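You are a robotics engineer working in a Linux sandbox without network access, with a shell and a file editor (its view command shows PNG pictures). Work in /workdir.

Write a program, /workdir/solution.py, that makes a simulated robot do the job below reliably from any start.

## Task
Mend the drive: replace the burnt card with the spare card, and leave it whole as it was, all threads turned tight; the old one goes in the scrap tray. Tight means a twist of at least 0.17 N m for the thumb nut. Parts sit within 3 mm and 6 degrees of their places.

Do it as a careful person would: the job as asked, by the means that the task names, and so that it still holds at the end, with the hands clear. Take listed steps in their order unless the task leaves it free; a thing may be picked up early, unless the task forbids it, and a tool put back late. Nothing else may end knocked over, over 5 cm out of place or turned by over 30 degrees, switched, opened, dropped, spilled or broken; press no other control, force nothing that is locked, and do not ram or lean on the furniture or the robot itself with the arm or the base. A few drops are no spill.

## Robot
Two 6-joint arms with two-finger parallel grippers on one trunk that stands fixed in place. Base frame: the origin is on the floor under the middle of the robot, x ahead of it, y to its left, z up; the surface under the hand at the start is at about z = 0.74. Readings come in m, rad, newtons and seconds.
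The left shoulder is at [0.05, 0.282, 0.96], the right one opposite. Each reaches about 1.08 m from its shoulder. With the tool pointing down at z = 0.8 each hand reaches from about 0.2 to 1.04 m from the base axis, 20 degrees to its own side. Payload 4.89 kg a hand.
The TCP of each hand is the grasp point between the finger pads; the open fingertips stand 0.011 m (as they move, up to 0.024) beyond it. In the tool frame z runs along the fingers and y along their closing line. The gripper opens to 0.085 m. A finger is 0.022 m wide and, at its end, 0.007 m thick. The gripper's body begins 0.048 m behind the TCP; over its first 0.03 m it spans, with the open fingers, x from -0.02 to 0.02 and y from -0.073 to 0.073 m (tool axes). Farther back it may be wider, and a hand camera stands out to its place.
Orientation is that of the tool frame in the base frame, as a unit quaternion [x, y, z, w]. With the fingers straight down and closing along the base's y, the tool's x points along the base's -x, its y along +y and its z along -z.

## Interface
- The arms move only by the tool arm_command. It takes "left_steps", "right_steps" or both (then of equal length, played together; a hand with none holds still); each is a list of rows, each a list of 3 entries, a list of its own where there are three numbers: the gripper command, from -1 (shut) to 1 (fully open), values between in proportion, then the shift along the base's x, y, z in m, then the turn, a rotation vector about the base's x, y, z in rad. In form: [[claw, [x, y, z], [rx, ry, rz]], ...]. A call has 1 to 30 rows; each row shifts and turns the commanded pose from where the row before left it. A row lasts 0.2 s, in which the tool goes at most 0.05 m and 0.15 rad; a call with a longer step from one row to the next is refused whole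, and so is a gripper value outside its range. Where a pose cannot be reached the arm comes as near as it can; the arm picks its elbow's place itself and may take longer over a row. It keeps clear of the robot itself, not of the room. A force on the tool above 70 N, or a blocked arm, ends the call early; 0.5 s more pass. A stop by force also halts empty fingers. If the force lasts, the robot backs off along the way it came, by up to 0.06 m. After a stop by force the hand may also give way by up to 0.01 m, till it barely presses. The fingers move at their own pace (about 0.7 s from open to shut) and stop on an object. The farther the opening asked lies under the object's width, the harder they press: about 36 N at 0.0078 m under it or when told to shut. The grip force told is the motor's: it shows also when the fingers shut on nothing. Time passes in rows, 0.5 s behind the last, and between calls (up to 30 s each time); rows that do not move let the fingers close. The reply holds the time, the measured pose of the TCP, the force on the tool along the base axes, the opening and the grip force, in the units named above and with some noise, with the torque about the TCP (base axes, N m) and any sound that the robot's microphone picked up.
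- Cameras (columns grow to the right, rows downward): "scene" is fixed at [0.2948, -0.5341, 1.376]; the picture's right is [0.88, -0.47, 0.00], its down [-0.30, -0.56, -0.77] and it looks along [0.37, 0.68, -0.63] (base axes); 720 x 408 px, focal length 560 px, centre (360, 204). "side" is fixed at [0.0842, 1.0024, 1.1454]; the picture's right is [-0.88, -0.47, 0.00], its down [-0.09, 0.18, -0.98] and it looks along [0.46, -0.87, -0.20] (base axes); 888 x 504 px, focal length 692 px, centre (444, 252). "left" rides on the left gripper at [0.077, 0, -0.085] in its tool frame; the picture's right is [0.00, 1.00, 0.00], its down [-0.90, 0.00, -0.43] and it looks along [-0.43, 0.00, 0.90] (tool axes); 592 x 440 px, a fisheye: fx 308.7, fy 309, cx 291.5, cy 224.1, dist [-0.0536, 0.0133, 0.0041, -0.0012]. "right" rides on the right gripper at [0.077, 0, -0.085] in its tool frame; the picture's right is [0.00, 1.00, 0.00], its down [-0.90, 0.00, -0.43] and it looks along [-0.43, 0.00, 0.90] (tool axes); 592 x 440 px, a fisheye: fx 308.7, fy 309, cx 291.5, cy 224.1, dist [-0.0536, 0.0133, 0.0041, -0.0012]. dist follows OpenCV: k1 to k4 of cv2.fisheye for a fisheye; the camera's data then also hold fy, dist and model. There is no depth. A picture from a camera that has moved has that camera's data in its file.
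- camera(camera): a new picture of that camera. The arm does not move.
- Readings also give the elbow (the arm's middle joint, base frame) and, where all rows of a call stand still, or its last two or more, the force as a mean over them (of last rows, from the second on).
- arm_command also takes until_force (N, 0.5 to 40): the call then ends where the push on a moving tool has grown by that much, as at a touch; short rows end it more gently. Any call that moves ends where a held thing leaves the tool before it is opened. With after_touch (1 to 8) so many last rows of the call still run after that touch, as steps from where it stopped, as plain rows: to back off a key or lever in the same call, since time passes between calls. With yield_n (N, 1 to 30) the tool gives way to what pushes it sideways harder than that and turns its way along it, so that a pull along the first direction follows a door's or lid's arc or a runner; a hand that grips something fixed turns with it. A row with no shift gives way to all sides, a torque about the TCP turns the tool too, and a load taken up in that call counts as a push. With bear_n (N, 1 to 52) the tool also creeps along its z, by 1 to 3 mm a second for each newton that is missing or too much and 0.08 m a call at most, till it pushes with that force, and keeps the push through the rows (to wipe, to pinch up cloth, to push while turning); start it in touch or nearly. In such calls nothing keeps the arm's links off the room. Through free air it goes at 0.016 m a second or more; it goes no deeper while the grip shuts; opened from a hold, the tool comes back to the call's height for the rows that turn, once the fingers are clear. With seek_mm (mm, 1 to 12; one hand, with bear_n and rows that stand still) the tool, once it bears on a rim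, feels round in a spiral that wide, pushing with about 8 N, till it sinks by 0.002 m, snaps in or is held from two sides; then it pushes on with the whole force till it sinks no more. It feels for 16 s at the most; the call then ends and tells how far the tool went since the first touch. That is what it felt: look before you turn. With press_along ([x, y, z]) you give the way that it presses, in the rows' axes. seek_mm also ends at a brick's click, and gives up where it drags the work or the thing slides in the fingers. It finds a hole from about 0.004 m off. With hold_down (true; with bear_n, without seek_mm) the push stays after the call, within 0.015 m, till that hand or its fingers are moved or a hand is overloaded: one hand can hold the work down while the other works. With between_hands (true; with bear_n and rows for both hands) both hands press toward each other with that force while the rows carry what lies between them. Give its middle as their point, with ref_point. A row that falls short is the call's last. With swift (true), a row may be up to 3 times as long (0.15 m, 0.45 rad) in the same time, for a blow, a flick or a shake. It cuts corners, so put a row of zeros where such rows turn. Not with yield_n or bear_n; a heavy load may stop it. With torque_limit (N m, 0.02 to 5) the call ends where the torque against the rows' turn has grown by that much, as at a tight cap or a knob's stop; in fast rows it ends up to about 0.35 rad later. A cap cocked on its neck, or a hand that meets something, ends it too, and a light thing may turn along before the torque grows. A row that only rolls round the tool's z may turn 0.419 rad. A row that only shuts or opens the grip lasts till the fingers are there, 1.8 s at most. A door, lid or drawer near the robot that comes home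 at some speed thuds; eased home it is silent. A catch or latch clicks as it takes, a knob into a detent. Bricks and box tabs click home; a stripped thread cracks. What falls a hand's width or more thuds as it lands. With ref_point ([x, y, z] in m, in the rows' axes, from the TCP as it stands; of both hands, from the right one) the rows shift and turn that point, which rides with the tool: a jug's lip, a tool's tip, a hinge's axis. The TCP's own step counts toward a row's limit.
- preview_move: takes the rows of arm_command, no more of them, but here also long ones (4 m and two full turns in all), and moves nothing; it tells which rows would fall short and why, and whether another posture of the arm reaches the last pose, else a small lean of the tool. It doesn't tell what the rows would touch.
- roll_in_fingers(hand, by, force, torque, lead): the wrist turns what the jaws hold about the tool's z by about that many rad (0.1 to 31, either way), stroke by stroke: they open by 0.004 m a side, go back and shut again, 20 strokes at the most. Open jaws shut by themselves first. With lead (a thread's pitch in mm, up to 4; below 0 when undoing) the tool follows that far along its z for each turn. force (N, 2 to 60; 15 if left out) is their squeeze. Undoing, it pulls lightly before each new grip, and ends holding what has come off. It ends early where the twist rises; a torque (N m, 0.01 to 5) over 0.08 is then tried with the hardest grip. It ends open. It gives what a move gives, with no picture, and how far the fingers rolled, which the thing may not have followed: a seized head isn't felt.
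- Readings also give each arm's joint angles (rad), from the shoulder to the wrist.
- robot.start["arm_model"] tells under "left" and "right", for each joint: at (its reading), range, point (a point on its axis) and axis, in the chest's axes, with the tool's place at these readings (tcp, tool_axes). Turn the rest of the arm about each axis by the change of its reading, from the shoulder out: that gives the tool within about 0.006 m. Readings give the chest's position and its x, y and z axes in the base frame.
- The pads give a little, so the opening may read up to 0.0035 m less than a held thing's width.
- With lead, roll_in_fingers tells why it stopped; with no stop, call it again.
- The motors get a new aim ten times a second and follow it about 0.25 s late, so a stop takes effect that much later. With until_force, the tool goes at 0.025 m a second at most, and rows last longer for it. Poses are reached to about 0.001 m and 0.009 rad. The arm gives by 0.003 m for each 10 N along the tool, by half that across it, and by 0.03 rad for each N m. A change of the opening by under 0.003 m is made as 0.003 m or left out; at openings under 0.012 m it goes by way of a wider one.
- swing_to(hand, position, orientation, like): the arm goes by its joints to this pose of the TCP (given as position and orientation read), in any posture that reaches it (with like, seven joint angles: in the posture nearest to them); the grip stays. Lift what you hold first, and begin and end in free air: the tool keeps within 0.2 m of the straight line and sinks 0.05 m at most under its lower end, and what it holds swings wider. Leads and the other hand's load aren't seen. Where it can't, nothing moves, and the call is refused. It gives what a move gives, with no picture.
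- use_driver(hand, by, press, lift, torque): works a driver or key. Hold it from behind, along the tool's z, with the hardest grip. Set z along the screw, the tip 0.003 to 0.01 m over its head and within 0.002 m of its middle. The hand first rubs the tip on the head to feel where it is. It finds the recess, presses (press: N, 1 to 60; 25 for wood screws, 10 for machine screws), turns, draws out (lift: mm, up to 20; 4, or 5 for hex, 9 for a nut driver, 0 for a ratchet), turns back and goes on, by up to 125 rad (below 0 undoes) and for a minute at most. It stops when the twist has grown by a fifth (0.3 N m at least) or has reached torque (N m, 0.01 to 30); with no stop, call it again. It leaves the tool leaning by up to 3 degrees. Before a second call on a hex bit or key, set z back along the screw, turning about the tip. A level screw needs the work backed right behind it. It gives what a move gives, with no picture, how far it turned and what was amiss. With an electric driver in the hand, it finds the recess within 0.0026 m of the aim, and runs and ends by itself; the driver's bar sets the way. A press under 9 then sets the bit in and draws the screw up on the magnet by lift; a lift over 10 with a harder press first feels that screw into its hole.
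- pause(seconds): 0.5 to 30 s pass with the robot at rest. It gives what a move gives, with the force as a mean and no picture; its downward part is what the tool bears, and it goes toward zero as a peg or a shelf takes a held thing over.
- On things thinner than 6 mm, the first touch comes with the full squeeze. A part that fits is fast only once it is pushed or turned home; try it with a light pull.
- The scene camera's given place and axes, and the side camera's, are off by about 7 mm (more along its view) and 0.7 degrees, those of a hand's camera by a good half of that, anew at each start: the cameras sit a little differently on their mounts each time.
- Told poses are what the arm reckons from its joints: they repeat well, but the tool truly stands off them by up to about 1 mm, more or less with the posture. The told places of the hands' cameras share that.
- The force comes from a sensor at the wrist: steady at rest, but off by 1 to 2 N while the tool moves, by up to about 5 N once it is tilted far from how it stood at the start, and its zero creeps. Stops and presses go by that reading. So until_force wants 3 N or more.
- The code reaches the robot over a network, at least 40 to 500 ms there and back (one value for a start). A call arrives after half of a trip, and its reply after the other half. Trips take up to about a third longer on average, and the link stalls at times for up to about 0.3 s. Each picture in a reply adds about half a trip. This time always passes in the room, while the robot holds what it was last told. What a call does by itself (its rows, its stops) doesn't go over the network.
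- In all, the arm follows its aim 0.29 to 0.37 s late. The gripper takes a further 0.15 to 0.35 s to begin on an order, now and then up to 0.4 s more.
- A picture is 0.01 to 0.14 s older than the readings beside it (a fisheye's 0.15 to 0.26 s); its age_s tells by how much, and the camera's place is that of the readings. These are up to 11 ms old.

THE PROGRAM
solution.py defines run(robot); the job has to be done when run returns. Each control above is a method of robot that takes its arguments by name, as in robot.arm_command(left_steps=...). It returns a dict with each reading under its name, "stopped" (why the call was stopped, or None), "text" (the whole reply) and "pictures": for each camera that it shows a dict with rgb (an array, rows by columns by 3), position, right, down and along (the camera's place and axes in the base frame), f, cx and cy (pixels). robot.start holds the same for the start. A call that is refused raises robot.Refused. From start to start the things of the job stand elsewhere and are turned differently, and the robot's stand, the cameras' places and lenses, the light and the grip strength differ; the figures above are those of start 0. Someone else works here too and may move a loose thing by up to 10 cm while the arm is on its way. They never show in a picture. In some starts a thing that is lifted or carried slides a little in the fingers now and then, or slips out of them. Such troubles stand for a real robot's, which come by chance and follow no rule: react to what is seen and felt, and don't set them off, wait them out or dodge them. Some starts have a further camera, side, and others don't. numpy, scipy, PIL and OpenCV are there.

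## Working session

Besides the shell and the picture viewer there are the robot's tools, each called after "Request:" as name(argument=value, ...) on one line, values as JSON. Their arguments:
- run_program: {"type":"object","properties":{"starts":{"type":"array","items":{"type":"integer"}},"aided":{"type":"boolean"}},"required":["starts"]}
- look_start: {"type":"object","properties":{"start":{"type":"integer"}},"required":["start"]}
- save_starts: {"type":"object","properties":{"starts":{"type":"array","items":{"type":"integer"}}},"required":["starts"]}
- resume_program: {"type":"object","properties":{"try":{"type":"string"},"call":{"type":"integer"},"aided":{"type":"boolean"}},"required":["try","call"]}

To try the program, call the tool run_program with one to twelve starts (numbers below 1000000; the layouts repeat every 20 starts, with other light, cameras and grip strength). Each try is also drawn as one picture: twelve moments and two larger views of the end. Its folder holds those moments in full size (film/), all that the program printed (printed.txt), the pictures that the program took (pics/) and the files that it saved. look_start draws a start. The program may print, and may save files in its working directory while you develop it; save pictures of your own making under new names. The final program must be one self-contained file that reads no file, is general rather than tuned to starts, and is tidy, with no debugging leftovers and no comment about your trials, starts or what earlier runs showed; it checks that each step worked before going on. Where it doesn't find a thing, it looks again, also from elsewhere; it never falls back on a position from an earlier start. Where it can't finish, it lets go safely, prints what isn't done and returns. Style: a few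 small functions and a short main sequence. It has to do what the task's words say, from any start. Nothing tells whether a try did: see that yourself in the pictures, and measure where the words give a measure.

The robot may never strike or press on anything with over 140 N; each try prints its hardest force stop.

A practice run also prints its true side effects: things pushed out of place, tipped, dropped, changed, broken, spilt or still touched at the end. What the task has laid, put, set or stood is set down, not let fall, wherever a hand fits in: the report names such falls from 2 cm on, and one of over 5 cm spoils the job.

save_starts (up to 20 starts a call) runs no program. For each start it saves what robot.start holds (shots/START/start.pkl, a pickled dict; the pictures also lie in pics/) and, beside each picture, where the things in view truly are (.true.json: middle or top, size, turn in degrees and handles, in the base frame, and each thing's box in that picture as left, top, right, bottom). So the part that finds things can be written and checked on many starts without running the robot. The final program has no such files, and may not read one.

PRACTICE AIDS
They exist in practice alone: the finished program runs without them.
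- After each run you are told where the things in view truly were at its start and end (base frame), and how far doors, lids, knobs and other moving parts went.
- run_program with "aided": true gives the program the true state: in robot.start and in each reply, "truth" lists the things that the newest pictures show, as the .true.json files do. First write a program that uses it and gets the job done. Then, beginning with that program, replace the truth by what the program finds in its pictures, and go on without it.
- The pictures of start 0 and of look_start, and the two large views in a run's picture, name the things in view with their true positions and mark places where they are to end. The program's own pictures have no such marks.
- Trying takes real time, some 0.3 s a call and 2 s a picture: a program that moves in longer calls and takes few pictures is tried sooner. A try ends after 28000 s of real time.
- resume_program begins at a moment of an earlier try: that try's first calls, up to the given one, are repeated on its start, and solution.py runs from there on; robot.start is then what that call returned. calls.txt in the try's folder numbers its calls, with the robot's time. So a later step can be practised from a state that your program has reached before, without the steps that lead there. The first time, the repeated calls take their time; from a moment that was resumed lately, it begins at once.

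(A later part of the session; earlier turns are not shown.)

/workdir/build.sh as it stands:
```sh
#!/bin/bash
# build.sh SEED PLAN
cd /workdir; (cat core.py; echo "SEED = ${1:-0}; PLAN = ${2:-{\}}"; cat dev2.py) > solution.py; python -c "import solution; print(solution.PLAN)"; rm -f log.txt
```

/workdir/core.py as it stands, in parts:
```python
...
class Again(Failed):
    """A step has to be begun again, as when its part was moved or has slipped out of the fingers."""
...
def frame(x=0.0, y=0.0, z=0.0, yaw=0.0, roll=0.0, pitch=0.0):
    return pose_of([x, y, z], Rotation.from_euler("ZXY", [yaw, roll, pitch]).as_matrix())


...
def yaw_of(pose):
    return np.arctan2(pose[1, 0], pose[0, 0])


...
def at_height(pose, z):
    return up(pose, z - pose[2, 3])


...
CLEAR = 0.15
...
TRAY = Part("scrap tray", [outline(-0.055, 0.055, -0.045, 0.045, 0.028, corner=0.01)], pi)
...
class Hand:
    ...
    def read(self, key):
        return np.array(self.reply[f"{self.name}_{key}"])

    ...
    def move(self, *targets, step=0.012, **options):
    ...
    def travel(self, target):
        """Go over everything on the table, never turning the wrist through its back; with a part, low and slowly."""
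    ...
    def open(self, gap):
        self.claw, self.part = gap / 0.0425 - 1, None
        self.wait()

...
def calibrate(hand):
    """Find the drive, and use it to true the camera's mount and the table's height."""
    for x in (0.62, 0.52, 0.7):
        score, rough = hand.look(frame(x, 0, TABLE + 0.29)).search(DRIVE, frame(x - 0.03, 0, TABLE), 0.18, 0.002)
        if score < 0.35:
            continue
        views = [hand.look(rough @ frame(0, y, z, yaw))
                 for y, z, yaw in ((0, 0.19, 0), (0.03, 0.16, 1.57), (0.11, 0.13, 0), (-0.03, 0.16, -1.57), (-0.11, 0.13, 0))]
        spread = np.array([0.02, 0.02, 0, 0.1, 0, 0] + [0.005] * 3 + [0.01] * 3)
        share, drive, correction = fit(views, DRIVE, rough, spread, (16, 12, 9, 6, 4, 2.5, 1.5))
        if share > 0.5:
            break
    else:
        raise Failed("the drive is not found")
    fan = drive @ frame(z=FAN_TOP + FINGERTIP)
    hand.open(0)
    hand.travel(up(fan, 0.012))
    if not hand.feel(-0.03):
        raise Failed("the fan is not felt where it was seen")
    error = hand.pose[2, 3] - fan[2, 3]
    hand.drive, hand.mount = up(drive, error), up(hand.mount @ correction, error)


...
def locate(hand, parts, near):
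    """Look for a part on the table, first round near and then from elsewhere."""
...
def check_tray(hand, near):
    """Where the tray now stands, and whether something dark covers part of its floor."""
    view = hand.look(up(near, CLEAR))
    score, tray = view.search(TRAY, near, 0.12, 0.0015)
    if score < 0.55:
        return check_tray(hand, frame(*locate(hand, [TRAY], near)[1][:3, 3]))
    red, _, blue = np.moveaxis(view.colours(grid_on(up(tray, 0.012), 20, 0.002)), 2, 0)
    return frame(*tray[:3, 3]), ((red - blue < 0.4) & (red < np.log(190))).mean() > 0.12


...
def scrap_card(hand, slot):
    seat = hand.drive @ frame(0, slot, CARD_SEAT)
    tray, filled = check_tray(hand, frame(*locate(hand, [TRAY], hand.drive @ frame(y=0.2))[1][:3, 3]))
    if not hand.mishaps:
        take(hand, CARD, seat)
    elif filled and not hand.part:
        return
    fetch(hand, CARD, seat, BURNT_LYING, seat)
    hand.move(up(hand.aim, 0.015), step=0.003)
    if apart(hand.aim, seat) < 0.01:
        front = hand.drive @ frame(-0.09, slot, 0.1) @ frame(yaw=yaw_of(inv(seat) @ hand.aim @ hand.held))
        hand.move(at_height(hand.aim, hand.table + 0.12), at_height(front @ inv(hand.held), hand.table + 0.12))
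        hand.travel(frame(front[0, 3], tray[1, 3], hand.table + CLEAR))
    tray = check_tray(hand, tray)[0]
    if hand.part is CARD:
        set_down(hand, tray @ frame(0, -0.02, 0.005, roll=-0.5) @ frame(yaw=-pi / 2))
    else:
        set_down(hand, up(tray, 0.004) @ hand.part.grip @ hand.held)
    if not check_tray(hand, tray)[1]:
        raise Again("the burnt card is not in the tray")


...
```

```bash
cd /workdir; python - <<'E'
s = open('core.py').read()
def rep(a, b):
    global s
    assert s.count(a) == 1, (s.count(a), a)
    s = s.replace(a, b)
rep('''        return check_tray(hand, frame(*locate(hand, [TRAY], near)[1][:3, 3]))
''', '''        raise Again("the scrap tray is not where it was")
''')
rep('''        front = hand.drive @ frame(-0.09, slot, 0.1) @ frame(yaw=yaw_of(inv(seat) @ hand.aim @ hand.held))
        hand.move(at_height(hand.aim, hand.table + 0.12), at_height(front @ inv(hand.held), hand.table + 0.12))
        hand.travel(frame(front[0, 3], tray[1, 3], hand.table + CLEAR))
''', '''        front = frame(x=-0.09) @ at_height(hand.aim, hand.table + 0.11)
        hand.move(front, frame(front[0, 3], tray[1, 3], hand.table + CLEAR))
''')
rep("if score < 0.35:", "if score < 0.4:")
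open('core.py', 'w').write(s)
E
./build.sh
```

```text
{}
```

Request:
run_program(starts=[21,29,30,35,0,13], aided=true)

```text
start 21: the program ran to its end; ended at 1227 s after 607 calls; force stops 0; side effects: none; picture: runs/018_start21/film.png
truly, at the start (base frame, m): fan cover middle [0.609, 0.1, 0.82], turned -90.0 degrees; red card middle [0.604, 0.169, 0.78], turned -90.0 degrees; red card middle [0.604, 0.123, 0.78], turned -90.0 degrees; red card middle [0.604, 0.077, 0.78], turned -90.0 degrees; spare card middle [0.492, -0.074, 0.77], turned -115.0 degrees; thumb nut middle [0.609, 0.21, 0.82], turned -90.0 degrees; thumb nut middle [0.609, -0.01, 0.82], turned -90.0 degrees; burnt card middle [0.604, 0.031, 0.78], turned -90.0 degrees; scrap tray top [0.651, 0.291, 0.744], turned -38.0 degrees; card holder middle [0.497, -0.076, 0.751], turned -115.0 degrees; scrap tray middle [0.651, 0.291, 0.754], turned -38.0 degrees
truly, at the end (base frame, m): fan cover middle [0.608, 0.099, 0.82], turned -90.0 degrees; red card middle [0.604, 0.169, 0.78], turned -90.0 degrees; red card middle [0.604, 0.123, 0.78], turned -90.0 degrees; red card middle [0.604, 0.077, 0.78], turned -90.0 degrees; spare card middle [0.605, 0.031, 0.78], turned -90.0 degrees; thumb nut middle [0.609, 0.21, 0.82], turned -172.0 degrees; thumb nut middle [0.609, -0.01, 0.82], turned -148.0 degrees; burnt card middle [0.647, 0.293, 0.75], turned 176.0 degrees; scrap tray top [0.651, 0.291, 0.744], turned -38.0 degrees; scrap tray middle [0.651, 0.291, 0.754], turned -38.0 degrees
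done 1227 ['716 the thumb nut slipped out of the fingers', '747 the thumb nut slipped out of the fingers', '844 a thumb nut had to be turned over']

start 29: the program ran to its end; ended at 975 s after 526 calls; force stops 0; side effects: none; picture: runs/018_start29/film.png
truly, at the start (base frame, m): fan cover middle [0.559, -0.05, 0.82], turned -90.0 degrees; red card middle [0.554, 0.019, 0.78], turned -90.0 degrees; red card middle [0.554, -0.027, 0.78], turned -90.0 degrees; red card middle [0.554, -0.073, 0.78], turned -90.0 degrees; spare card middle [0.423, -0.173, 0.77], turned -98.0 degrees; thumb nut middle [0.559, 0.06, 0.82], turned -90.0 degrees; thumb nut middle [0.559, -0.16, 0.82], turned -90.0 degrees; burnt card middle [0.554, -0.119, 0.78], turned -90.0 degrees; scrap tray top [0.544, 0.18, 0.744], turned -90.0 degrees; scrap tray middle [0.544, 0.18, 0.754], turned -90.0 degrees; card holder middle [0.428, -0.174, 0.751], turned -98.0 degrees; leaflet middle [0.784, -0.022, 0.873], turned -107.0 degrees
truly, at the end (base frame, m): fan cover middle [0.559, -0.05, 0.82], turned -90.0 degrees; red card middle [0.554, 0.019, 0.78], turned -90.0 degrees; red card middle [0.554, -0.027, 0.78], turned -90.0 degrees; red card middle [0.554, -0.073, 0.78], turned -90.0 degrees; spare card middle [0.554, -0.118, 0.78], turned -90.0 degrees; thumb nut middle [0.559, -0.16, 0.82], turned -177.0 degrees; thumb nut middle [0.559, 0.06, 0.82], turned -177.0 degrees; burnt card middle [0.545, 0.184, 0.75], turned 177.0 degrees; scrap tray top [0.544, 0.18, 0.744], turned -90.0 degrees; scrap tray middle [0.544, 0.18, 0.754], turned -90.0 degrees; card holder middle [0.428, -0.174, 0.751], turned -97.0 degrees
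done 975 []

start 30: the program ran to its end; ended at 993 s after 538 calls; force stops 0; side effects: none; picture: runs/018_start30/film.png
truly, at the start (base frame, m): fan cover middle [0.609, -0.05, 0.82], turned -90.0 degrees; red card middle [0.604, 0.019, 0.78], turned -90.0 degrees; red card middle [0.604, -0.027, 0.78], turned -90.0 degrees; red card middle [0.604, -0.073, 0.78], turned -90.0 degrees; spare card middle [0.453, -0.271, 0.77], turned -111.0 degrees; thumb nut middle [0.609, 0.06, 0.82], turned -90.0 degrees; thumb nut middle [0.609, -0.16, 0.82], turned -90.0 degrees; burnt card middle [0.604, -0.119, 0.78], turned -90.0 degrees; scrap tray top [0.65, 0.138, 0.744], turned -15.0 degrees; scrap tray middle [0.65, 0.138, 0.754], turned -15.0 degrees; card holder middle [0.458, -0.273, 0.751], turned -111.0 degrees
truly, at the end (base frame, m): fan cover middle [0.609, -0.049, 0.82], turned -90.0 degrees; red card middle [0.604, 0.019, 0.78], turned -90.0 degrees; red card middle [0.604, -0.027, 0.78], turned -90.0 degrees; red card middle [0.604, -0.073, 0.78], turned -90.0 degrees; spare card middle [0.604, -0.119, 0.78], turned -90.0 degrees; thumb nut middle [0.609, 0.06, 0.82], turned -173.0 degrees; thumb nut middle [0.609, -0.16, 0.82], turned -176.0 degrees; burnt card middle [0.655, 0.134, 0.75], turned 164.0 degrees; scrap tray top [0.65, 0.138, 0.744], turned -15.0 degrees; card holder middle [0.458, -0.273, 0.751], turned -111.0 degrees
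done 993 []

start 35: the program ran to its end; ended at 952 s after 518 calls; force stops 0; side effects: none; picture: runs/018_start35/film.png
truly, at the start (base frame, m): fan cover middle [0.609, -0.1, 0.82], turned -90.0 degrees; red card middle [0.604, -0.031, 0.78], turned -90.0 degrees; red card middle [0.604, -0.077, 0.78], turned -90.0 degrees; red card middle [0.604, -0.123, 0.78], turned -90.0 degrees; spare card middle [0.645, -0.332, 0.77], turned -127.0 degrees; thumb nut middle [0.609, 0.01, 0.82], turned -90.0 degrees; thumb nut middle [0.609, -0.21, 0.82], turned -90.0 degrees; burnt card middle [0.604, -0.169, 0.78], turned -90.0 degrees; scrap tray top [0.594, 0.13, 0.744], turned -90.0 degrees; card holder middle [0.649, -0.336, 0.751], turned -127.0 degrees; scrap tray middle [0.594, 0.13, 0.754], turned -90.0 degrees; leaflet middle [0.842, 0.007, 0.873], turned -87.0 degrees
truly, at the end (base frame, m): fan cover middle [0.609, -0.1, 0.82], turned -90.0 degrees; red card middle [0.604, -0.031, 0.78], turned -90.0 degrees; red card middle [0.604, -0.077, 0.78], turned -90.0 degrees; red card middle [0.604, -0.123, 0.78], turned -90.0 degrees; spare card middle [0.604, -0.169, 0.78], turned -90.0 degrees; thumb nut middle [0.609, 0.01, 0.82], turned -177.0 degrees; thumb nut middle [0.609, -0.21, 0.82], turned -177.0 degrees; burnt card middle [0.592, 0.139, 0.75], turned 175.0 degrees; scrap tray top [0.594, 0.13, 0.744], turned -90.0 degrees; card holder middle [0.649, -0.336, 0.751], turned -127.0 degrees
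done 952 []

start 0: the program ran to its end; ended at 1030 s after 536 calls; force stops 0; side effects: none; picture: runs/018_start0/film.png
truly, at the start (base frame, m): fan cover middle [0.609, 0.0, 0.82], turned -90.0 degrees; red card middle [0.604, 0.069, 0.78], turned -90.0 degrees; red card middle [0.604, 0.023, 0.78], turned -90.0 degrees; red card middle [0.604, -0.023, 0.78], turned -90.0 degrees; spare card middle [0.689, -0.154, 0.77], turned -103.0 degrees; thumb nut middle [0.609, 0.11, 0.82], turned -90.0 degrees; thumb nut middle [0.609, -0.11, 0.82], turned -90.0 degrees; burnt card middle [0.604, -0.069, 0.78], turned -90.0 degrees; scrap tray top [0.695, 0.143, 0.744], turned 94.0 degrees; scrap tray middle [0.695, 0.143, 0.754], turned 94.0 degrees; card holder middle [0.694, -0.155, 0.751], turned -103.0 degrees; leaflet middle [0.925, 0.055, 0.873], turned -88.0 degrees
truly, at the end (base frame, m): fan cover middle [0.609, 0.001, 0.82], turned -90.0 degrees; red card middle [0.604, 0.069, 0.78], turned -90.0 degrees; red card middle [0.604, 0.023, 0.78], turned -90.0 degrees; red card middle [0.604, -0.023, 0.78], turned -90.0 degrees; spare card middle [0.605, -0.069, 0.78], turned -90.0 degrees; thumb nut middle [0.609, 0.11, 0.82], turned -161.0 degrees; thumb nut middle [0.609, -0.11, 0.82], turned -175.0 degrees; burnt card middle [0.688, 0.15, 0.75], turned 168.0 degrees; scrap tray top [0.695, 0.143, 0.744], turned 94.0 degrees
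done 1030 ['561 the spare card is not home', '606 the spare card is not home']

start 13: the program ran to its end; ended at 1084 s after 544 calls; force stops 0; side effects: none; picture: runs/018_start13/film.png
truly, at the start (base frame, m): fan cover middle [0.609, 0.05, 0.82], turned -90.0 degrees; red card middle [0.604, 0.119, 0.78], turned -90.0 degrees; red card middle [0.604, 0.073, 0.78], turned -90.0 degrees; red card middle [0.604, 0.027, 0.78], turned -90.0 degrees; spare card middle [0.575, -0.145, 0.77], turned -72.0 degrees; thumb nut middle [0.609, 0.16, 0.82], turned -90.0 degrees; thumb nut middle [0.609, -0.06, 0.82], turned -90.0 degrees; burnt card middle [0.604, -0.019, 0.78], turned -90.0 degrees; scrap tray top [0.706, -0.016, 0.744], turned 177.0 degrees; card holder middle [0.581, -0.144, 0.751], turned -72.0 degrees; scrap tray middle [0.706, -0.016, 0.754], turned 177.0 degrees
truly, at the end (base frame, m): fan cover middle [0.608, 0.051, 0.82], turned -90.0 degrees; red card middle [0.604, 0.119, 0.78], turned -90.0 degrees; red card middle [0.604, 0.073, 0.78], turned -90.0 degrees; red card middle [0.604, 0.027, 0.78], turned -90.0 degrees; spare card middle [0.603, -0.019, 0.78], turned -90.0 degrees; thumb nut middle [0.609, 0.16, 0.82], turned -178.0 degrees; thumb nut middle [0.609, -0.06, 0.82], turned -174.0 degrees; burnt card middle [0.702, -0.017, 0.75], turned -158.0 degrees; scrap tray top [0.706, -0.017, 0.744], turned 177.0 degrees; card holder middle [0.581, -0.143, 0.751], turned -73.0 degrees
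done 1084 ['644 the fingers did not close on the fan cover']
```

```bash
cd /workdir; for s in 21 29 30 35 0 13; do echo == $s; grep -E "tighten|inserted|EVENT|plug_spare|heard|check_tray|calibrat|scrap tray 0" runs/018_start$s/log.txt | cut -c1-200; done
```

```text
== 21
40     calibrate [3] True [  8.6 100.3 117.3] [0.2 0.3 0.2]
40 calibrated [608.6 100.1 739.9] 0.0021 0.8 2.5
83     calibrate [3] True [  8.7 100.  118.1] [0.1 0.2 0.9]
83 calibrated [608.6 100.4 740.7] 0.0012 0.82 2.7
461 search 26 scrap tray 0.98 [650. 291.]
482 search 30 scrap tray 0.94 [651. 291.]
482 check_tray False
494 heard pop
507 search 31 scrap tray 0.89 [649. 291.]
507 check_tray False
522 search 32 scrap tray 0.98 [649. 291.]
522 check_tray True
619 heard snap
619 inserted spare card [ 0.3  0.6  0.   2.8  0.  -1.2]
631     plug_spare [12] True [  0.8 -68.4  89.8] [-0.1  1.1  1.6]
684 inserted fan cover [ 0.1 -0.1  0.6  0.  -6.  -3.2]
716 EVENT 716 the thumb nut slipped out of the fingers
747 EVENT 747 the thumb nut slipped out of the fingers
753 heard thud
844 EVENT 844 a thumb nut had to be turned over
888 inserted thumb nut [ 0.1  0.1  5.1 -0.   2.   2.8]
1032 tighten True [0.04 0.04 0.04 0.05 0.04 0.05 0.05 0.08 0.15 0.14 0.11 0.14 0.18 0.16 0.14 0.14 0.11 0.1  0.09 0.1  0.07 0.09 0.15 0.14 0.2  0.24 0.15 0.24 0.27]
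1076 inserted thumb nut [-0.1  0.1  4.5  2.   4.   0.8]
1219 tighten True [0.04 0.06 0.07 0.06 0.09 0.06 0.17 0.11 0.15 0.17 0.19 0.14 0.16 0.11 0.12 0.12 0.09 0.07 0.13 0.16 0.15 0.16 0.13 0.2  0.23]
== 29
37     calibrate [3] True [-41.  -50.  117.1] [-0.6 -0.1  0.5]
37 calibrated [559.1 -50.  739.7] 0.0018 0.83 2.5
77     calibrate [3] True [-42.2 -50.2 116.9] [-0.1 -0.2  0.8]
77 calibrated [558.3 -50.2 739.5] 0.0001 0.8 3.0
428 search 26 scrap tray 0.98 [544. 180.]
447 search 30 scrap tray 0.96 [544. 180.]
447 check_tray False
459 heard pop
471 search 31 scrap tray 0.91 [544. 180.]
471 check_tray False
484 search 32 scrap tray 0.96 [543. 180.]
484 check_tray True
553 heard snap
553 inserted spare card [ 0.4  0.4 -0.5  5.7 -5.7  2.7]
563     plug_spare [12] True [  0.5 -68.9  89.8] [0.  0.3 1.4]
612 inserted fan cover [ 1.1  0.3  0.5  4.   2.  -2.1]
655 inserted thumb nut [ 0.5 -0.   4.5  0.   0.   3.9]
789 tighten True [0.06 0.07 0.06 0.11 0.09 0.14 0.17 0.14 0.15 0.17 0.2  0.21 0.24 0.16 0.17 0.2  0.15 0.12 0.19 0.12 0.08 0.08 0.02 0.11 0.13 0.16 0.16 0.23 0.27]
834 inserted thumb nut [1.2 0.  4.8 2.  2.  3.9]
968 tighten True [0.05 0.11 0.08 0.09 0.11 0.18 0.12 0.14 0.16 0.22 0.22 0.2  0.23 0.19 0.17 0.16 0.13 0.15 0.14 0.1  0.1  0.09 0.09 0.08 0.13 0.13 0.22 0.29]
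== 30
35     calibrate [3] True [  9.1 -50.2 117.5] [0.5 0.3 0.8]
35 calibrated [609.  -50.1 740.1] -0.0009 0.79 2.7
74     calibrate [3] True [  8.9 -50.3 117.2] [0.6 0.  0. ]
74 calibrated [609.  -49.6 739.8] -0.0003 0.82 2.9
420 search 26 scrap tray 0.96 [650. 138.]
437 search 30 scrap tray 0.93 [647. 138.]
437 check_tray False
449 heard pop
461 search 31 scrap tray 0.84 [648. 138.]
461 check_tray False
474 search 32 scrap tray 0.96 [647. 138.]
474 check_tray True
593 heard snap
593 inserted spare card [ 0.1  0.2 -0.4 -0.  -2.8  3.2]
603     plug_spare [12] True [  0.7 -68.5  89.9] [1.5 1.6 1. ]
655 inserted fan cover [0.7 0.7 0.4 6.  6.  8.3]
693 inserted thumb nut [-0.  -0.3  4.3  0.   4.   4.3]
822 tighten True [0.05 0.09 0.07 0.07 0.09 0.1  0.09 0.1  0.1  0.15 0.19 0.2  0.16 0.2  0.18 0.18 0.12 0.11 0.14 0.14 0.13 0.17 0.21 0.2  0.24 0.22 0.32]
861 inserted thumb nut [ 0.1 -0.1  3.9 -2.   4.  -1.7]
986 tighten True [0.05 0.05 0.04 0.08 0.09 0.09 0.16 0.12 0.12 0.13 0.14 0.11 0.11 0.11 0.13 0.11 0.14 0.19 0.19 0.22 0.18 0.23 0.25 0.24 0.23 0.26]
== 35
36     calibrate [3] True [   7.7 -100.   116.7] [-0.1  0.6  1.2]
36 calibrated [608.2 -99.5 739.3] 0.0004 0.78 2.8
74     calibrate [3] True [   8.8 -100.3  117.4] [-0.2 -0.3  0.8]
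74 calibrated [609.1 -99.7 740. ] -0.0013 0.79 2.7
422 search 26 scrap tray 0.97 [593. 130.]
441 search 30 scrap tray 0.96 [592. 130.]
441 check_tray False
454 heard pop
465 search 31 scrap tray 0.9 [593. 130.]
465 check_tray False
479 search 32 scrap tray 0.95 [592. 130.]
479 check_tray True
536 heard snap
536 inserted spare card [-0.1  0.1 -0.3  1.4  4.2 -0.2]
546     plug_spare [12] True [  0.6 -69.9  89.6] [-0.2  0.1  2.1]
597 inserted fan cover [-0.4  0.4  0.4  0.   2.  -0.7]
636 inserted thumb nut [ 0.1  0.1  4.5 -0.  -4.   1.3]
772 tighten True [0.03 0.04 0.05 0.05 0.09 0.08 0.09 0.06 0.08 0.12 0.12 0.14 0.13 0.12 0.11 0.12 0.15 0.1  0.06 0.05 0.07 0.13 0.12 0.17 0.19 0.16 0.16 0.25]
811 inserted thumb nut [-0.   0.1  4.6  2.  -2.  -2.7]
945 tighten True [0.01 0.02 0.02 0.04 0.02 0.04 0.05 0.11 0.08 0.13 0.1  0.14 0.1  0.13 0.09 0.07 0.07 0.06 0.07 0.01 0.07 0.15 0.2  0.08 0.2  0.18 0.2  0.26]
== 0
38     calibrate [3] True [  8.6  -1.  117.2] [-0.1 -0.1  0.5]
38 calibrated [608.4  -0.4 739.8] 0.0002 0.81 3.0
78     calibrate [3] True [  9.5   0.4 117.4] [-0.5 -0.1  0.9]
78 calibrated [609.1   0.  740. ] -0.0004 0.82 2.9
436 search 26 scrap tray 0.96 [692. 143.]
456 search 30 scrap tray 0.97 [693. 142.]
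456 check_tray False
468 heard pop
480 search 31 scrap tray 0.93 [691. 142.]
480 check_tray False
493 search 32 scrap tray 0.97 [691. 142.]
493 check_tray True
552 inserted spare card [ 0.   0.3  2.8  2.8 -0.  -2.4]
561     plug_spare [12] True [  1.1 -68.8  93.4] [-0.3 -0.5  1.1]
561 EVENT 561 the spare card is not home
596 inserted card [ 0.1 -0.7  2.7 -0.  -2.8 -1. ]
606     plug_spare [12] True [  1.1 -69.2  93.2] [-0.6  0.   1.3]
606 EVENT 606 the spare card is not home
641 inserted card [ 0.1 -0.1  1.9  0.   2.8  3.2]
651 heard snap
651     plug_spare [12] True [  1.  -68.8  89.4] [-1.  -0.2  1.5]
702 inserted fan cover [1.2 0.4 0.1 2.  4.  0.4]
742 inserted thumb nut [ 0.5 -0.   4.6 -4.  -2.  -3.6]
855 tighten True [0.11 0.22 0.17 0.17 0.25 0.2  0.2  0.24 0.23 0.31]
896 inserted thumb nut [ 0.5 -0.1  4.4 -0.  -4.  -1.6]
1022 tighten True [0.15 0.12 0.18 0.17 0.14 0.15 0.15 0.11 0.11 0.06 0.1  0.17 0.17 0.18 0.23 0.25 0.25 0.2  0.26]
== 13
40     calibrate [3] True [ 10.   50.3 117.3] [-0.3  0.   0.4]
40 calibrated [609.6  49.9 739.9] 0.0005 0.82 3.3
81     calibrate [3] True [  8.9  50.5 118. ] [ 0.2 -0.1  0.9]
81 calibrated [609.7  49.9 740.6] -0.0017 0.83 3.3
456 search 26 scrap tray 0.58 [607. 133.]
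461 search 27 scrap tray 0.51 [594. 133.]
466 search 28 scrap tray 0.97 [703. -16.]
485 search 32 scrap tray 0.94 [701. -16.]
485 check_tray False
498 heard pop
509 search 33 scrap tray 0.84 [700. -16.]
509 check_tray False
523 search 34 scrap tray 0.87 [701. -16.]
523 check_tray True
589 heard snap
591 inserted spare card [ 0.5 -0.2 -0.8  1.4  1.4  1.7]
601     plug_spare [12] True [  1.5 -69.6  89.5] [-0.3  0.1  2.3]
644 EVENT 644 the fingers did not close on the fan cover
711 inserted fan cover [  0.8   0.9  -0.2  -6.  -20.    7.7]
754 inserted thumb nut [ 0.4 -0.2  4.4 -4.  -4.  -0.3]
891 tighten True [0.07 0.05 0.08 0.09 0.09 0.12 0.13 0.14 0.14 0.15 0.17 0.18 0.2  0.2  0.15 0.16 0.16 0.14 0.15 0.11 0.1  0.11 0.19 0.21 0.26 0.33]
934 inserted thumb nut [ 0.5 -0.1  4.4 -8.   0.   3.7]
1076 tighten True [0.07 0.09 0.07 0.06 0.1  0.1  0.13 0.12 0.12 0.13 0.15 0.2  0.18 0.21 0.17 0.19 0.15 0.13 0.15 0.12 0.12 0.1  0.14 0.2  0.14 0.2  0.21 0.18 0.27]
```

```bash
cd /workdir; grep -n "roll_in_fingers" *.py runs/*/solution.py | cut -c1-200 | head; sed -n '/^def screw/,/^def [a-r,t-z]/p' core_v1.py; sed -n '/^def unscrew/,/^def [a-t]/p' core_v1.py | head -40; ls runs | head -40 | tr '\n' ' '
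```

```text
runs/003_start0/solution.py:47:    r=robot.roll_in_fingers(hand='right',by=-12,force=40,lead=-0.8); print(r['text']); print([k for k in r]); a.last=r; a.look('n2'); print(a.last.get('truth'))
runs/003_start0/solution.py:48:    r=robot.roll_in_fingers(hand='right',by=-31,force=15,lead=-0.8); print(r['text']); a.last=r; a.look('n3'); print(find(r,'thumb nut'))
runs/003_start0/solution.py:49:    r=robot.roll_in_fingers(hand='right',by=-31,force=15,lead=-0.8); print(r['text']); a.last=r; a.look('n4'); print(find(r,'thumb nut'))
runs/008_start0/solution.py:84:        r=robot.roll_in_fingers(hand='right',by=31,force=20,lead=0.8,torque=0.25); a.last=r; a.say('roll'); a.look('t3'); a.tr('thumb nut')
def screw(hand, seat):
    turned = 0
    while turned < 70:
        start = yaw_of(inv(seat) @ hand.pose)
        stopped = hand.twist(-SWING - start, torque_limit=0.1)
        turned += start - yaw_of(inv(seat) @ hand.pose)
        height = hand.pose[2, 3] - (seat @ NUT.grip)[2, 3]
        note("stroke", round(turned, 1), round(height * 1000, 1), hand.read("wrist_force"), hand.read("wrist_torque"), stopped)
        hand.open(NUT.width + 0.012)
        hand.twist(SWING - yaw_of(inv(seat) @ hand.pose))
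        hand.move(up(seat, max(0, 38 - turned) * PITCH / (2 * np.pi)) @ frame(yaw=SWING) @ NUT.grip)
        hand.grip(NUT.width)
        if stopped:
            rest = hand.read("wrist_torque")[2]
            stopped = hand.twist(-0.9, 0.03, torque_limit=TIGHT)
            note("tight", stopped, rest, hand.read("wrist_torque"), yaw_of(inv(seat) @ hand.pose) - SWING)
            if stopped:
                hand.open(NUT.width + 0.016)
                hand.move(up(hand.aim, 0.04))
                return
    raise Failed("a nut does not get tight")


def fetch(hand, part, near):
def unscrew(hand, seat):
    take(hand, NUT, seat @ frame(yaw=-SWING))
    turned = 0
    while turned < 70:
        hand.twist(2 * SWING)
        turned += 2 * SWING
        if turned > 30 and not hand.feel(0.005, 6):
            note("nut off after", turned)
            return
        hand.open(NUT.width + 0.012)
        hand.twist(-2 * SWING)
        hand.move(up(seat, turned * PITCH / (2 * np.pi)) @ frame(yaw=-SWING) @ NUT.grip)
        hand.grip(NUT.width)
    raise Failed("a nut does not come off")


def screw(hand, seat):
002_start0 003_start0 004_start0 005_start0 006_start0 007_start0 008_start0 009_start0 010_start1 010_start12 010_start13 010_start15 010_start16 010_start17 010_start19 010_start2 010_start3 010_start5 010_start7 010_start9 011_start0 011_start13 012_start0 012_start13 013_start13 014_start21 014_start22 014_start23 014_start24 014_start25 014_start26 014_start27 014_start29 014_start30 014_start35 014_start36 014_start37 015_start0 015_start13 015_start16 
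```

```bash
cd /workdir; grep -n -E "7[3-9][0-9]\.[0-9] s" runs/018_start35/calls.txt | sed -n '1,60p' | cut -c1-60 | tr '\n' ';'; echo; tail -50 runs/012*/log.txt 2>/dev/null | cut -c1-200 | head -120
```

```text
382:382 730.8 s arm_command;383:383 731.9 s arm_command;384:384 733.2 s arm_command;385:385 734.1 s arm_command;386:386 735.4 s arm_command;387:387 736.7 s arm_command;388:388 738.0 s arm_command;389:389 739.3 s arm_command;390:390 740.6 s arm_command;391:391 741.9 s arm_command;392:392 743.2 s arm_command;393:393 744.5 s arm_command;394:394 745.8 s arm_command;395:395 747.1 s arm_command;396:396 748.4 s arm_command;397:397 749.7 s arm_command;398:398 751.0 s arm_command;399:399 752.4 s arm_command;400:400 753.7 s arm_command;401:401 755.0 s arm_command;402:402 756.3 s arm_command;403:403 757.6 s arm_command;404:404 759.0 s arm_command;405:405 760.3 s arm_command;406:406 761.6 s arm_command;407:407 762.9 s arm_command;408:408 764.2 s arm_command;409:409 765.5 s arm_command;410:410 766.8 s arm_command;411:411 768.1 s arm_command;412:412 769.4 s arm_command;413:413 770.7 s arm_command;414:414 772.0 s arm_command;415:415 773.3 s arm_command;416:416 775.0 s arm_command;417:417 776.3 s arm_command;418:418 779.4 s arm_command;419:419 780.3 s arm_command;420:420 780.4 s camera;421:421 783.2 s arm_command;422:422 784.1 s arm_command;423:423 784.2 s camera;424:424 788.6 s arm_command;425:425 789.5 s arm_command;426:426 789.5 s camera;427:427 792.3 s arm_command;428:428 793.2 s arm_command;429:429 793.2 s camera;430:430 795.4 s arm_command;431:431 796.7 s arm_command;432:432 799.2 s arm_command;
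```

```bash
cd /workdir; cat runs/008_start0/printed.txt | cut -c1-260 | head -60; sed -n 70,110p runs/008_start0/solution.py | cut -c1-220; cat runs/003_start0/printed.txt | grep -v -E "^(left_|chest|right_elbow|right_joint)" | cut -c1-300 | head -60
```

```text
shut t 870.7 p [0.6095, -0.11, 0.8433] rv [-0.003 -0.     2.271] F [-1.28 -0.95  0.48] T [0.06, -0.08, 0.04] gap 0.0236 gf 35.8  
turned t 873.7 p [0.6092, -0.11, 0.8426] rv [ 0.002  0.005 -2.129] F [-1.3 -1.1  0.5] T [0.12, -0.09, 0.06] gap 0.0236 gf 35.6  
back t 877.4 p [0.6095, -0.1101, 0.8423] rv [-0.003  0.005  2.271] F [-0.1 -0.3  0.3] T [0.06, -0.03, 0.02] gap 0.0364 gf 0.0  
shut t 879.0 p [0.6093, -0.1104, 0.8424] rv [-0.003  0.005  2.268] F [-0.62 -0.73  0.45] T [0.05, 0.02, 0.03] gap 0.0236 gf 36.3  
turned t 881.9 p [0.6093, -0.1098, 0.8416] rv [ 0.     0.005 -2.127] F [-3.5 -0.2  2.8] T [0.02, 0.02, 0.05] gap 0.0236 gf 35.9  
back t 886.3 p [0.6093, -0.11, 0.8412] rv [-0.     0.003  2.274] F [-0.5 -0.2  0.8] T [0.04, -0.07, 0.03] gap 0.0364 gf 0.1  
shut t 887.6 p [0.6091, -0.1102, 0.8412] rv [0.003 0.005 2.274] F [-1.09 -0.84  0.61] T [0.03, 0.03, 0.04] gap 0.024 gf 36.0  
turned t 890.6 p [0.609, -0.1101, 0.8407] rv [ 0.005 -0.002 -2.129] F [-0.8 -0.8  2.6] T [0.06, -0.02, 0.05] gap 0.024 gf 35.9  
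back t 894.6 p [0.6101, -0.1103, 0.8395] rv [0.003 0.005 2.271] F [-0.4 -0.4  0.3] T [0.06, -0.07, 0.02] gap 0.0364 gf 0.0  
shut t 896.1 p [0.6098, -0.1106, 0.8397] rv [0.003 0.008 2.271] F [-0.97 -0.9   0.65] T [-0.01, 0.0, 0.02] gap 0.0232 gf 35.6  
turned t 900.0 p [0.6097, -0.1098, 0.8391] rv [ 0.005  0.002 -2.134] F [-1.3 -0.4  0. ] T [0.04, -0.12, 0.05] gap 0.0232 gf 36.1  
back t 903.9 p [0.6096, -0.1094, 0.8394] rv [-0.    -0.003  2.271] F [-0.8 -0.3  0.1] T [0.06, -0.11, 0.02] gap 0.036 gf 0.0  
shut t 905.3 p [0.6091, -0.1099, 0.8394] rv [-0.     0.003  2.271] F [-1.69 -1.38  0.46] T [0.03, -0.02, 0.01] gap 0.024 gf 36.0  
turned t 908.6 p [0.609, -0.1099, 0.8387] rv [ 0.    -0.002 -2.131] F [-0.8 -0.6  3.1] T [0.07, -0.05, 0.05] gap 0.0236 gf 35.7  
back t 912.6 p [0.6101, -0.1098, 0.8379] rv [-0.     0.003  2.272] F [-0.5 -0.2  0.5] T [0.05, -0.08, 0.03] gap 0.0364 gf 0.2  
shut t 914.0 p [0.6094, -0.1106, 0.838] rv [0.003 0.003 2.272] F [-2.02 -1.92  0.72] T [0.06, 0.02, 0.05] gap 0.0236 gf 35.6  
turned t 917.4 p [0.6095, -0.1098, 0.8375] rv [ 0.007  0.002 -2.131] F [-1.8 -0.1  3. ] T [0.01, -0.1, 0.05] gap 0.0236 gf 35.6  
back t 921.3 p [0.6097, -0.11, 0.8364] rv [ 0.003 -0.003  2.271] F [-0.5 -0.7  0.7] T [0.1, -0.09, 0.03] gap 0.036 gf 0.1  
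shut t 922.8 p [0.6095, -0.1103, 0.8375] rv [ 0.003 -0.     2.271] F [-1.65 -1.64  2.09] T [0.12, -0.08, 0.02] gap 0.0236 gf 35.8  
turned t 927.0 p [0.6095, -0.1099, 0.8375] rv [ 0.002  0.002 -2.127] F [-4.6 -0.6  5.4] T [0.07, -0.17, 0.04] gap 0.0236 gf 36.0  
back t 931.4 p [0.6101, -0.1098, 0.8363] rv [-0.    -0.     2.271] F [-0.3 -0.2  3.9] T [0.08, -0.08, -0.03] gap 0.0364 gf 0.3  
shut t 933.3 p [0.6093, -0.1104, 0.8375] rv [-0.    -0.     2.277] F [-1.95 -1.25  5.55] T [0.03, 0.01, 0.0] gap 0.024 gf 35.6  
turned t 934.5 p [0.6091, -0.1104, 0.8375] rv [-0.    -0.     1.755] F [-0.8 -0.8  1.1] T [0.03, -0.18, 0.12] gap 0.024 gf 35.5  stopped in row 3 (right hand): the torque grew by the amount asked; the commanded pose is now the measured one
time: 934.5
left_position: [0.4994, 0.3998, 1.1]
left_orientation: [0.0, 1.0, 0.0, 0.0]
left_wrist_force: [-0.7, -0.8, 0.0]
left_wrist_torque: [0.13, -0.11, 0.0]
left_finger_gap: 0.0852
left_grasp_force: 0.1
left_joint angles: [-0.264, -0.168, 0.0, 1.833, 1.665, 1.571, -0.264]
left_elbow: [-0.0069, 0.395, 1.3789]
right_position: [0.6091, -0.1104, 0.8375]
right_orientation: [0.769, -0.639, 0.0, 0.0]
right_wrist_force: [-0.8, -0.8, 1.1]
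right_wrist_torque: [0.03, -0.18, 0.12]
right_finger_gap: 0.024
right_grasp_force: 35.5
right_joint angles: [0.298, 0.525, 0.0, 1.733, 2.257, 1.571, -1.456]
right_elbow: [0.261, -0.3509, 1.328]
right joints allow a turn about the tool's z of: [4.538, -1.396]
chest position: [-0.0001, -0.0, 0.96]
chest axes: [[1.0, 0.0, 0.0], [0.0, 1.0, 0.0], [0.0, 0.0, 1.0]]
stopped in row 3 (right hand): the torque grew by the amount asked; the commanded pose is now the measured one
    thumb nut [([0.5, 0.11, 0.746], -113.0, 0, [0.74, 0.753]), ([0.609, -0.11, 0.821], -78.0, 0, [0.814, 0.827])]
creep t 936.0 p [0.6092, -0.1104, 0.8376] rv [-0.    -0.     1.817] F [-0.26 -0.44  0.38] T [0.09, -0.06, 0.04] gap 0.024 gf 36.1  
creep t 937.4 p [0.6092, -0.1104, 0.8376] rv [-0.    -0.     1.809] F [-0.42 -0.33  0.56] T [0.05, -0.1, 0.03] gap 0.024 gf 36.2  
creep t 938.7 p [0.6091, -0.1104, 0.8376] rv [-0.    -0.     1.795] F [-0.46 -0.37  0.63] T [0.05, -0.05, 0.05] gap 0.024 gf 35.7  
creep t 940.1 p [0.6091, -0.1104, 0.8376] rv [-0.    -0.     1.786] F [-0.6  -0.34  0.62] T [0.05, -0.07, 0.05] gap 0.024 gf 35.6  
creep t 941.4 p [0.6091, -0.1104, 0.8376] rv [-0.    -0.     1.779] F [-0.52 -0.22  0.55] T [0.07, -0.07, 0.04] gap 0.024 gf 35.7  
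creep t 942.8 p [0.6091, -0.1104, 0.8375] rv [-0.    -0.     1.771] F [-0.52 -0.26  0.41] T [0.08, -0.03, 0.05] gap 0.024 gf 35.6  
creep t 944.1 p [0.6091, -0.1104, 0.8375] rv [-0.    -0.     1.755] F [-0.6  -0.29  0.37] T [0.05, -0.07, 0.05] gap 0.024 gf 35.9  
creep t 945.5 p [0.6091, -0.1104, 0.8375] rv [-0.    -0.     1.748] F [-0.6  -0.31  0.44] T [0.09, -0.08, 0.05] gap 0.024 gf 35.9  
creep t 946.8 p [0.6091, -0.1104, 0.8375] rv [-0.    -0.     1.739] F [-0.58 -0.64  0.52] T [0.12, -0.08, 0.06] gap 0.024 gf 35.6  
creep t 948.2 p [0.6091, -0.1104, 0.8375] rv [-0.    -0.     1.727] F [-0.57 -0.46  0.47] T [0.1, -0.09, 0.05] gap 0.024 gf 35.9  
creep t 949.5 p [0.6091, -0.1105, 0.8375] rv [-0.    -0.     1.717] F [-0.64 -0.4   0.33] T [0.06, -0.09, 0.05] gap 0.024 gf 35.8  
creep t 950.9 p [0.6091, -0.1105, 0.8375] rv [-0.    -0.     1.708] F [-0.71 -0.43  0.38] T [0.09, -0.09, 0.05] gap 0.024 gf 35.7  
creep t 952.2 p [0.6091, -0.1105, 0.8375] rv [-0.  -0.   1.7] F [-0.54 -0.4   0.38] T [0.09, -0.07, 0.05] gap 0.024 gf 35.8  
creep t 953.6 p [0.6091, -0.1105, 0.8375] rv [-0.    -0.     1.687] F [-0.58 -0.25  0.39] T [0.04, -0.08, 0.04] gap 0.024 gf 35.7  
    thumb nut [([0.5, 0.11, 0.746], -113.0, 0, [0.74, 0.753]), ([0.609, -0.11, 0.821], -85.0, 0, [0.814, 0.827])]
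        n=11; d=4.4/n
        a.rows([[-1,[0,0,-0.0008*d/6.283],[0,0,-d]]]*n,torque_limit=0.1); a.say('turned'); 
        if a.last['stopped']: 
            print(a.last['text']); a.R=a.mR
            break
        a.rows([[cl(0.036),Z,Z]]*3+[[cl(0.036),Z,[0,0,d]]]*n); a.say('back')
    a.look('t0'); a.tr('thumb nut')
    for i in range(14):
        a.rows([[-1,Z,[0,0,-0.01]]]+[[-1,Z,Z]]*2); a.say('creep')
    a.look('t1'); a.tr('thumb nut')
    a.grip(0.045); a.say('open'); a.sync(); a.go([0.609,-0.11,0.88]); a.go([0.5,0.11,0.88],ori(0)); a.go([0.5,0.11,0.78]); a.fine([0.5,0.11,0.7665],ori(0)); a.grip(0); a.go([0.5,0.11,0.87]); a.go([0.609,0.11,0.87])
    a.fine([0.609,0.11,0.86],ori(0)); a.go([0.611,0.1115,0.859])
    a.rows([[-1,Z,Z]]*3,bear_n=8,seek_mm=4); a.say('seek'); print(a.last['text']); a.look('t2'); a.tr('thumb nut')
    for i in range(4):
        r=robot.roll_in_fingers(hand='right',by=31,force=20,lead=0.8,torque=0.25); a.last=r; a.say('roll'); a.look('t3'); a.tr('thumb nut')
        if r['stopped']: print(r['text']); break
pre t 6.6 p [0.5, -0.1102, 0.7723] q [0.0, 1.0, 0.0, 0.0] F [0.2, 0.4, 0.0] T [-0.05, 0.05, 0.02] gap 0.0852 gf 0.1 stop None
STOP stopped in row 13 (right hand): the force on the tool changed by as much as was asked; the commanded pose now lies on the row's line, as far along as the tool got
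touch 0.085 t 9.8 p [0.4999, -0.11, 0.7509] q [0.0, 1.0, 0.0, 0.0] F [-0.2, -0.4, 1.0] T [0.09, -0.01, 0.03] gap 0.0852 gf 0.0 stop stopped in row 13 (right hand): the force on the tool changed by as much as was asked; the commanded pose now lies on the row's line, as far along as the tool got
rest t 10.9 p [0.4999, -0.11, 0.7509] q [0.0, 1.0, 0.0, 0.0] F [0.2, -0.4, 0.5] T [0.06, 0.04, 0.03] gap 0.0852 gf 0.2 stop None
pre t 13.9 p [0.5001, -0.1103, 0.7717] q [0.0, 1.0, 0.0, 0.0] F [-0.6, 0.3, -0.5] T [-0.03, -0.08, 0.01] gap 0.0604 gf 0.2 stop None
STOP stopped in row 9 (right hand): the force on the tool changed by as much as was asked; the commanded pose now lies on the row's line, as far along as the tool got
touch 0.06 t 16.2 p [0.4998, -0.1101, 0.7587] q [0.0, 1.0, 0.0, 0.0] F [-0.4, 0.4, 1.1] T [-0.04, -0.05, 0.01] gap 0.0604 gf 0.1 stop stopped in row 9 (right hand): the force on the tool changed by as much as was asked; the commanded pose now lies on the row's line, as far along as the tool got
rest t 17.4 p [0.4998, -0.1101, 0.7587] q [0.0, 1.0, 0.0, 0.0] F [-0.6, 0.2, 0.4] T [-0.02, -0.06, 0.0] gap 0.0604 gf 0.1 stop None
pre t 20.3 p [0.4999, -0.1103, 0.7721] q [0.0, 1.0, 0.0, 0.001] F [-0.2, -0.3, -0.7] T [0.05, -0.03, 0.0] gap 0.0404 gf 0.0 stop None
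STOP stopped in row 7 (right hand): the force on the tool changed by as much as was asked; the commanded pose now lies on the row's line, as far along as the tool got
touch 0.04 t 22.4 p [0.4998, -0.1102, 0.7623] q [0.0, 1.0, 0.0, 0.001] F [-0.3, 0.0, 0.8] T [0.01, -0.07, 0.01] gap 0.0404 gf 0.1 stop stopped in row 7 (right hand): the force on the tool changed by as much as was asked; the commanded pose now lies on the row's line, as far along as the tool got
rest t 23.5 p [0.4998, -0.1102, 0.7623] q [0.0, 1.0, 0.0, 0.001] F [-0.9, -0.1, 0.6] T [0.01, -0.12, 0.0] gap 0.0404 gf 0.1 stop None
pre t 26.4 p [0.5002, -0.1095, 0.772] q [0.0, 1.0, 0.0, 0.001] F [-0.1, -0.2, 0.2] T [0.03, -0.02, 0.0] gap 0.0304 gf 0.2 stop None
STOP stopped in row 7 (right hand): the force on the tool changed by as much as was asked; the commanded pose now lies on the row's line, as far along as the tool got
touch 0.03 t 28.4 p [0.5004, -0.1094, 0.7637] q [0.0, 1.0, 0.0, 0.001] F [0.1, -0.2, 1.0] T [0.05, 0.02, 0.01] gap 0.0304 gf 0.1 stop stopped in row 7 (right hand): the force on the tool changed by as much as was asked; the commanded pose now lies on the row's line, as far along as the tool got
rest t 29.5 p [0.5004, -0.1095, 0.7637] q [0.0, 1.0, 0.0, 0.001] F [0.1, -0.1, 0.5] T [0.03, 0.01, 0.02] gap 0.0304 gf 0.1 stop None
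pre t 32.4 p [0.4998, -0.1103, 0.7717] q [0.0, 1.0, 0.0, 0.001] F [-0.3, 0.0, 0.1] T [0.01, -0.03, 0.01] gap 0.0236 gf 0.0 stop None
STOP stopped in row 6 (right hand): the force on the tool changed by as much as was asked; the commanded pose now lies on the row's line, as far along as the tool got
touch 0.024 t 34.2 p [0.4999, -0.1103, 0.7638] q [0.0, 1.0, 0.0, 0.001] F [-0.3, -0.1, 0.8] T [0.02, -0.03, 0.02] gap 0.0236 gf 0.0 stop stopped in row 6 (right hand): the force on the tool changed by as much as was asked; the commanded pose now lies on the row's line, as far along as the tool got
rest t 35.3 p [0.4999, -0.1103, 0.7638] q [0.0, 1.0, 0.0, 0.001] F [-0.2, 0.1, 0.2] T [0.0, -0.04, 0.02] gap 0.0236 gf 0.0 stop None
pre t 38.5 p [0.5002, -0.1097, 0.7721] q [0.0, 1.0, 0.0, 0.001] F [-0.2, 0.4, 0.2] T [-0.04, -0.02, 0.01] gap 0.0116 gf 0.0 stop None
STOP stopped in row 7 (right hand): the force on the tool changed by as much as was asked; the commanded pose now lies on the row's line, as far along as the tool got
touch 0.012 t 40.4 p [0.5003, -0.1096, 0.7642] q [0.0, 1.0, 0.0, 0.001] F [-0.3, 0.3, 0.7] T [-0.05, -0.05, 0.01] gap 0.0116 gf 0.0 stop stopped in row 7 (right hand): the force on the tool changed by as much as was asked; the commanded pose now lies on the row's line, as far along as the tool got
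rest t 41.5 p [0.5003, -0.1096, 0.7642] q [0.0, 1.0, 0.0, 0.001] F [-0.8, 0.6, 0.4] T [-0.09, -0.1, 0.01] gap 0.0116 gf 0.0 stop None
pre t 44.4 p [0.4995, -0.1104, 0.772] q [0.0, 1.0, 0.0, 0.001] F [-0.3, 0.1, 0.3] T [0.0, -0.03, 0.0] gap 0.0 gf 29.5 stop None
STOP stopped in row 7 (right hand): the force on the tool changed by as much as was asked; the commanded pose now lies on the row's line, as far along as the tool got
touch 0.0 t 46.4 p [0.4999, -0.1106, 0.764] q [0.0, 1.0, 0.0, 0.001] F [0.2, 0.2, 1.0] T [0.01, 0.03, 0.02] gap 0.0 gf 29.4 stop stopped in row 7 (right hand): the force on the tool changed by as much as was asked; the commanded pose now lies on the row's line, as far along as the tool got
rest t 47.5 p [0.4999, -0.1106, 0.764] q [0.0, 1.0, 0.0, 0.001] F [0.0, 0.2, 0.3] T [-0.01, 0.0, 0.01] gap 0.0 gf 29.5 stop None
at nut t 51.7 p [0.6088, -0.1107, 0.8394] q [0.0, 1.0, 0.0, -0.002] F [-0.5, 0.2, 0.4] T [-0.02, -0.07, 0.01] gap 0.0452 gf 0.0 stop None
shut t 54.1 p [0.609, -0.1101, 0.8395] q [0.0, 1.0, 0.001, -0.001] F [-0.4, 2.6, 0.0] T [0.08, -0.08, 0.02] gap 0.024 gf 35.4 stop None
time: 108.3
right_position: [0.6089, -0.1099, 0.8427]
right_orientation: [0.959, -0.283, 0.001, -0.001]
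right_wrist_force: [-0.1, -0.1, -0.1]
right_mean force: [-0.17, -0.1, 0.07]
right_wrist_torque: [0.02, -0.01, 0.01]
right_finger_gap: 0.036
right_grasp_force: 0.1
fingers rolled: -12.008
strokes: 5
['stopped', 'text', 'time', 'left_position', 'left_orientation', 'left_wrist_force', 'left_mean force', 'left_wrist_torque', 'left_finger_gap', 'left_grasp_force', 'left_joint angles', 'left_elbow', 'right_position', 'right_orientation', 'right_wrist_force', 'right_mean force', 'right_wrist_torque',
[{'name': 'fan cover', 'centre': [0.609, 0.0, 0.82], 'size': [0.244, 0.052, 0.027], 'yaw': -90.0, 'tilt': 0, 'foot_top_z': [0.806, 0.833]}, {'name': 'red card', 'centre': [0.604, 0.069, 0.78], 'size': [0.04, 0.012, 0.052], 'yaw': -90.0, 'tilt': 0, 'foot_top_z': [0.755, 0.806]}, {'name': 'red card', 
time: 184.8
right_position: [0.6088, -0.11, 0.8467]
right_orientation: [0.993, -0.115, -0.003, -0.005]
right_wrist_force: [-0.2, -0.1, 0.0]
right_mean force: [-0.01, -0.23, 0.08]
right_wrist_torque: [0.02, -0.03, 0.0]
right_finger_gap: 0.036
right_grasp_force: 0.1
fingers rolled: -16.057
strokes: 6
[{'name': 'thumb nut', 'centre': [0.609, 0.11, 0.82], 'size': [0.024, 0.024, 0.013], 'yaw': -90.0, 'tilt': 0, 'foot_top_z': [0.813, 0.826]}, {'name': 'thumb nut', 'centre': [0.609, -0.11, 0.823], 'size': [0.024, 0.024, 0.013], 'yaw': 77.0, 'tilt': 0, 'foot_top_z': [0.817, 0.83]}]
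time: 245.7
right_position: [0.6092, -0.1103, 0.8532]
right_orientation: [0.994, -0.111, -0.005, -0.003]
right_wrist_force: [-0.9, -0.2, -0.8]
right_wrist_torque: [0.05, -0.11, 0.0]
right_finger_gap: 0.024
right_grasp_force: 35.5
```

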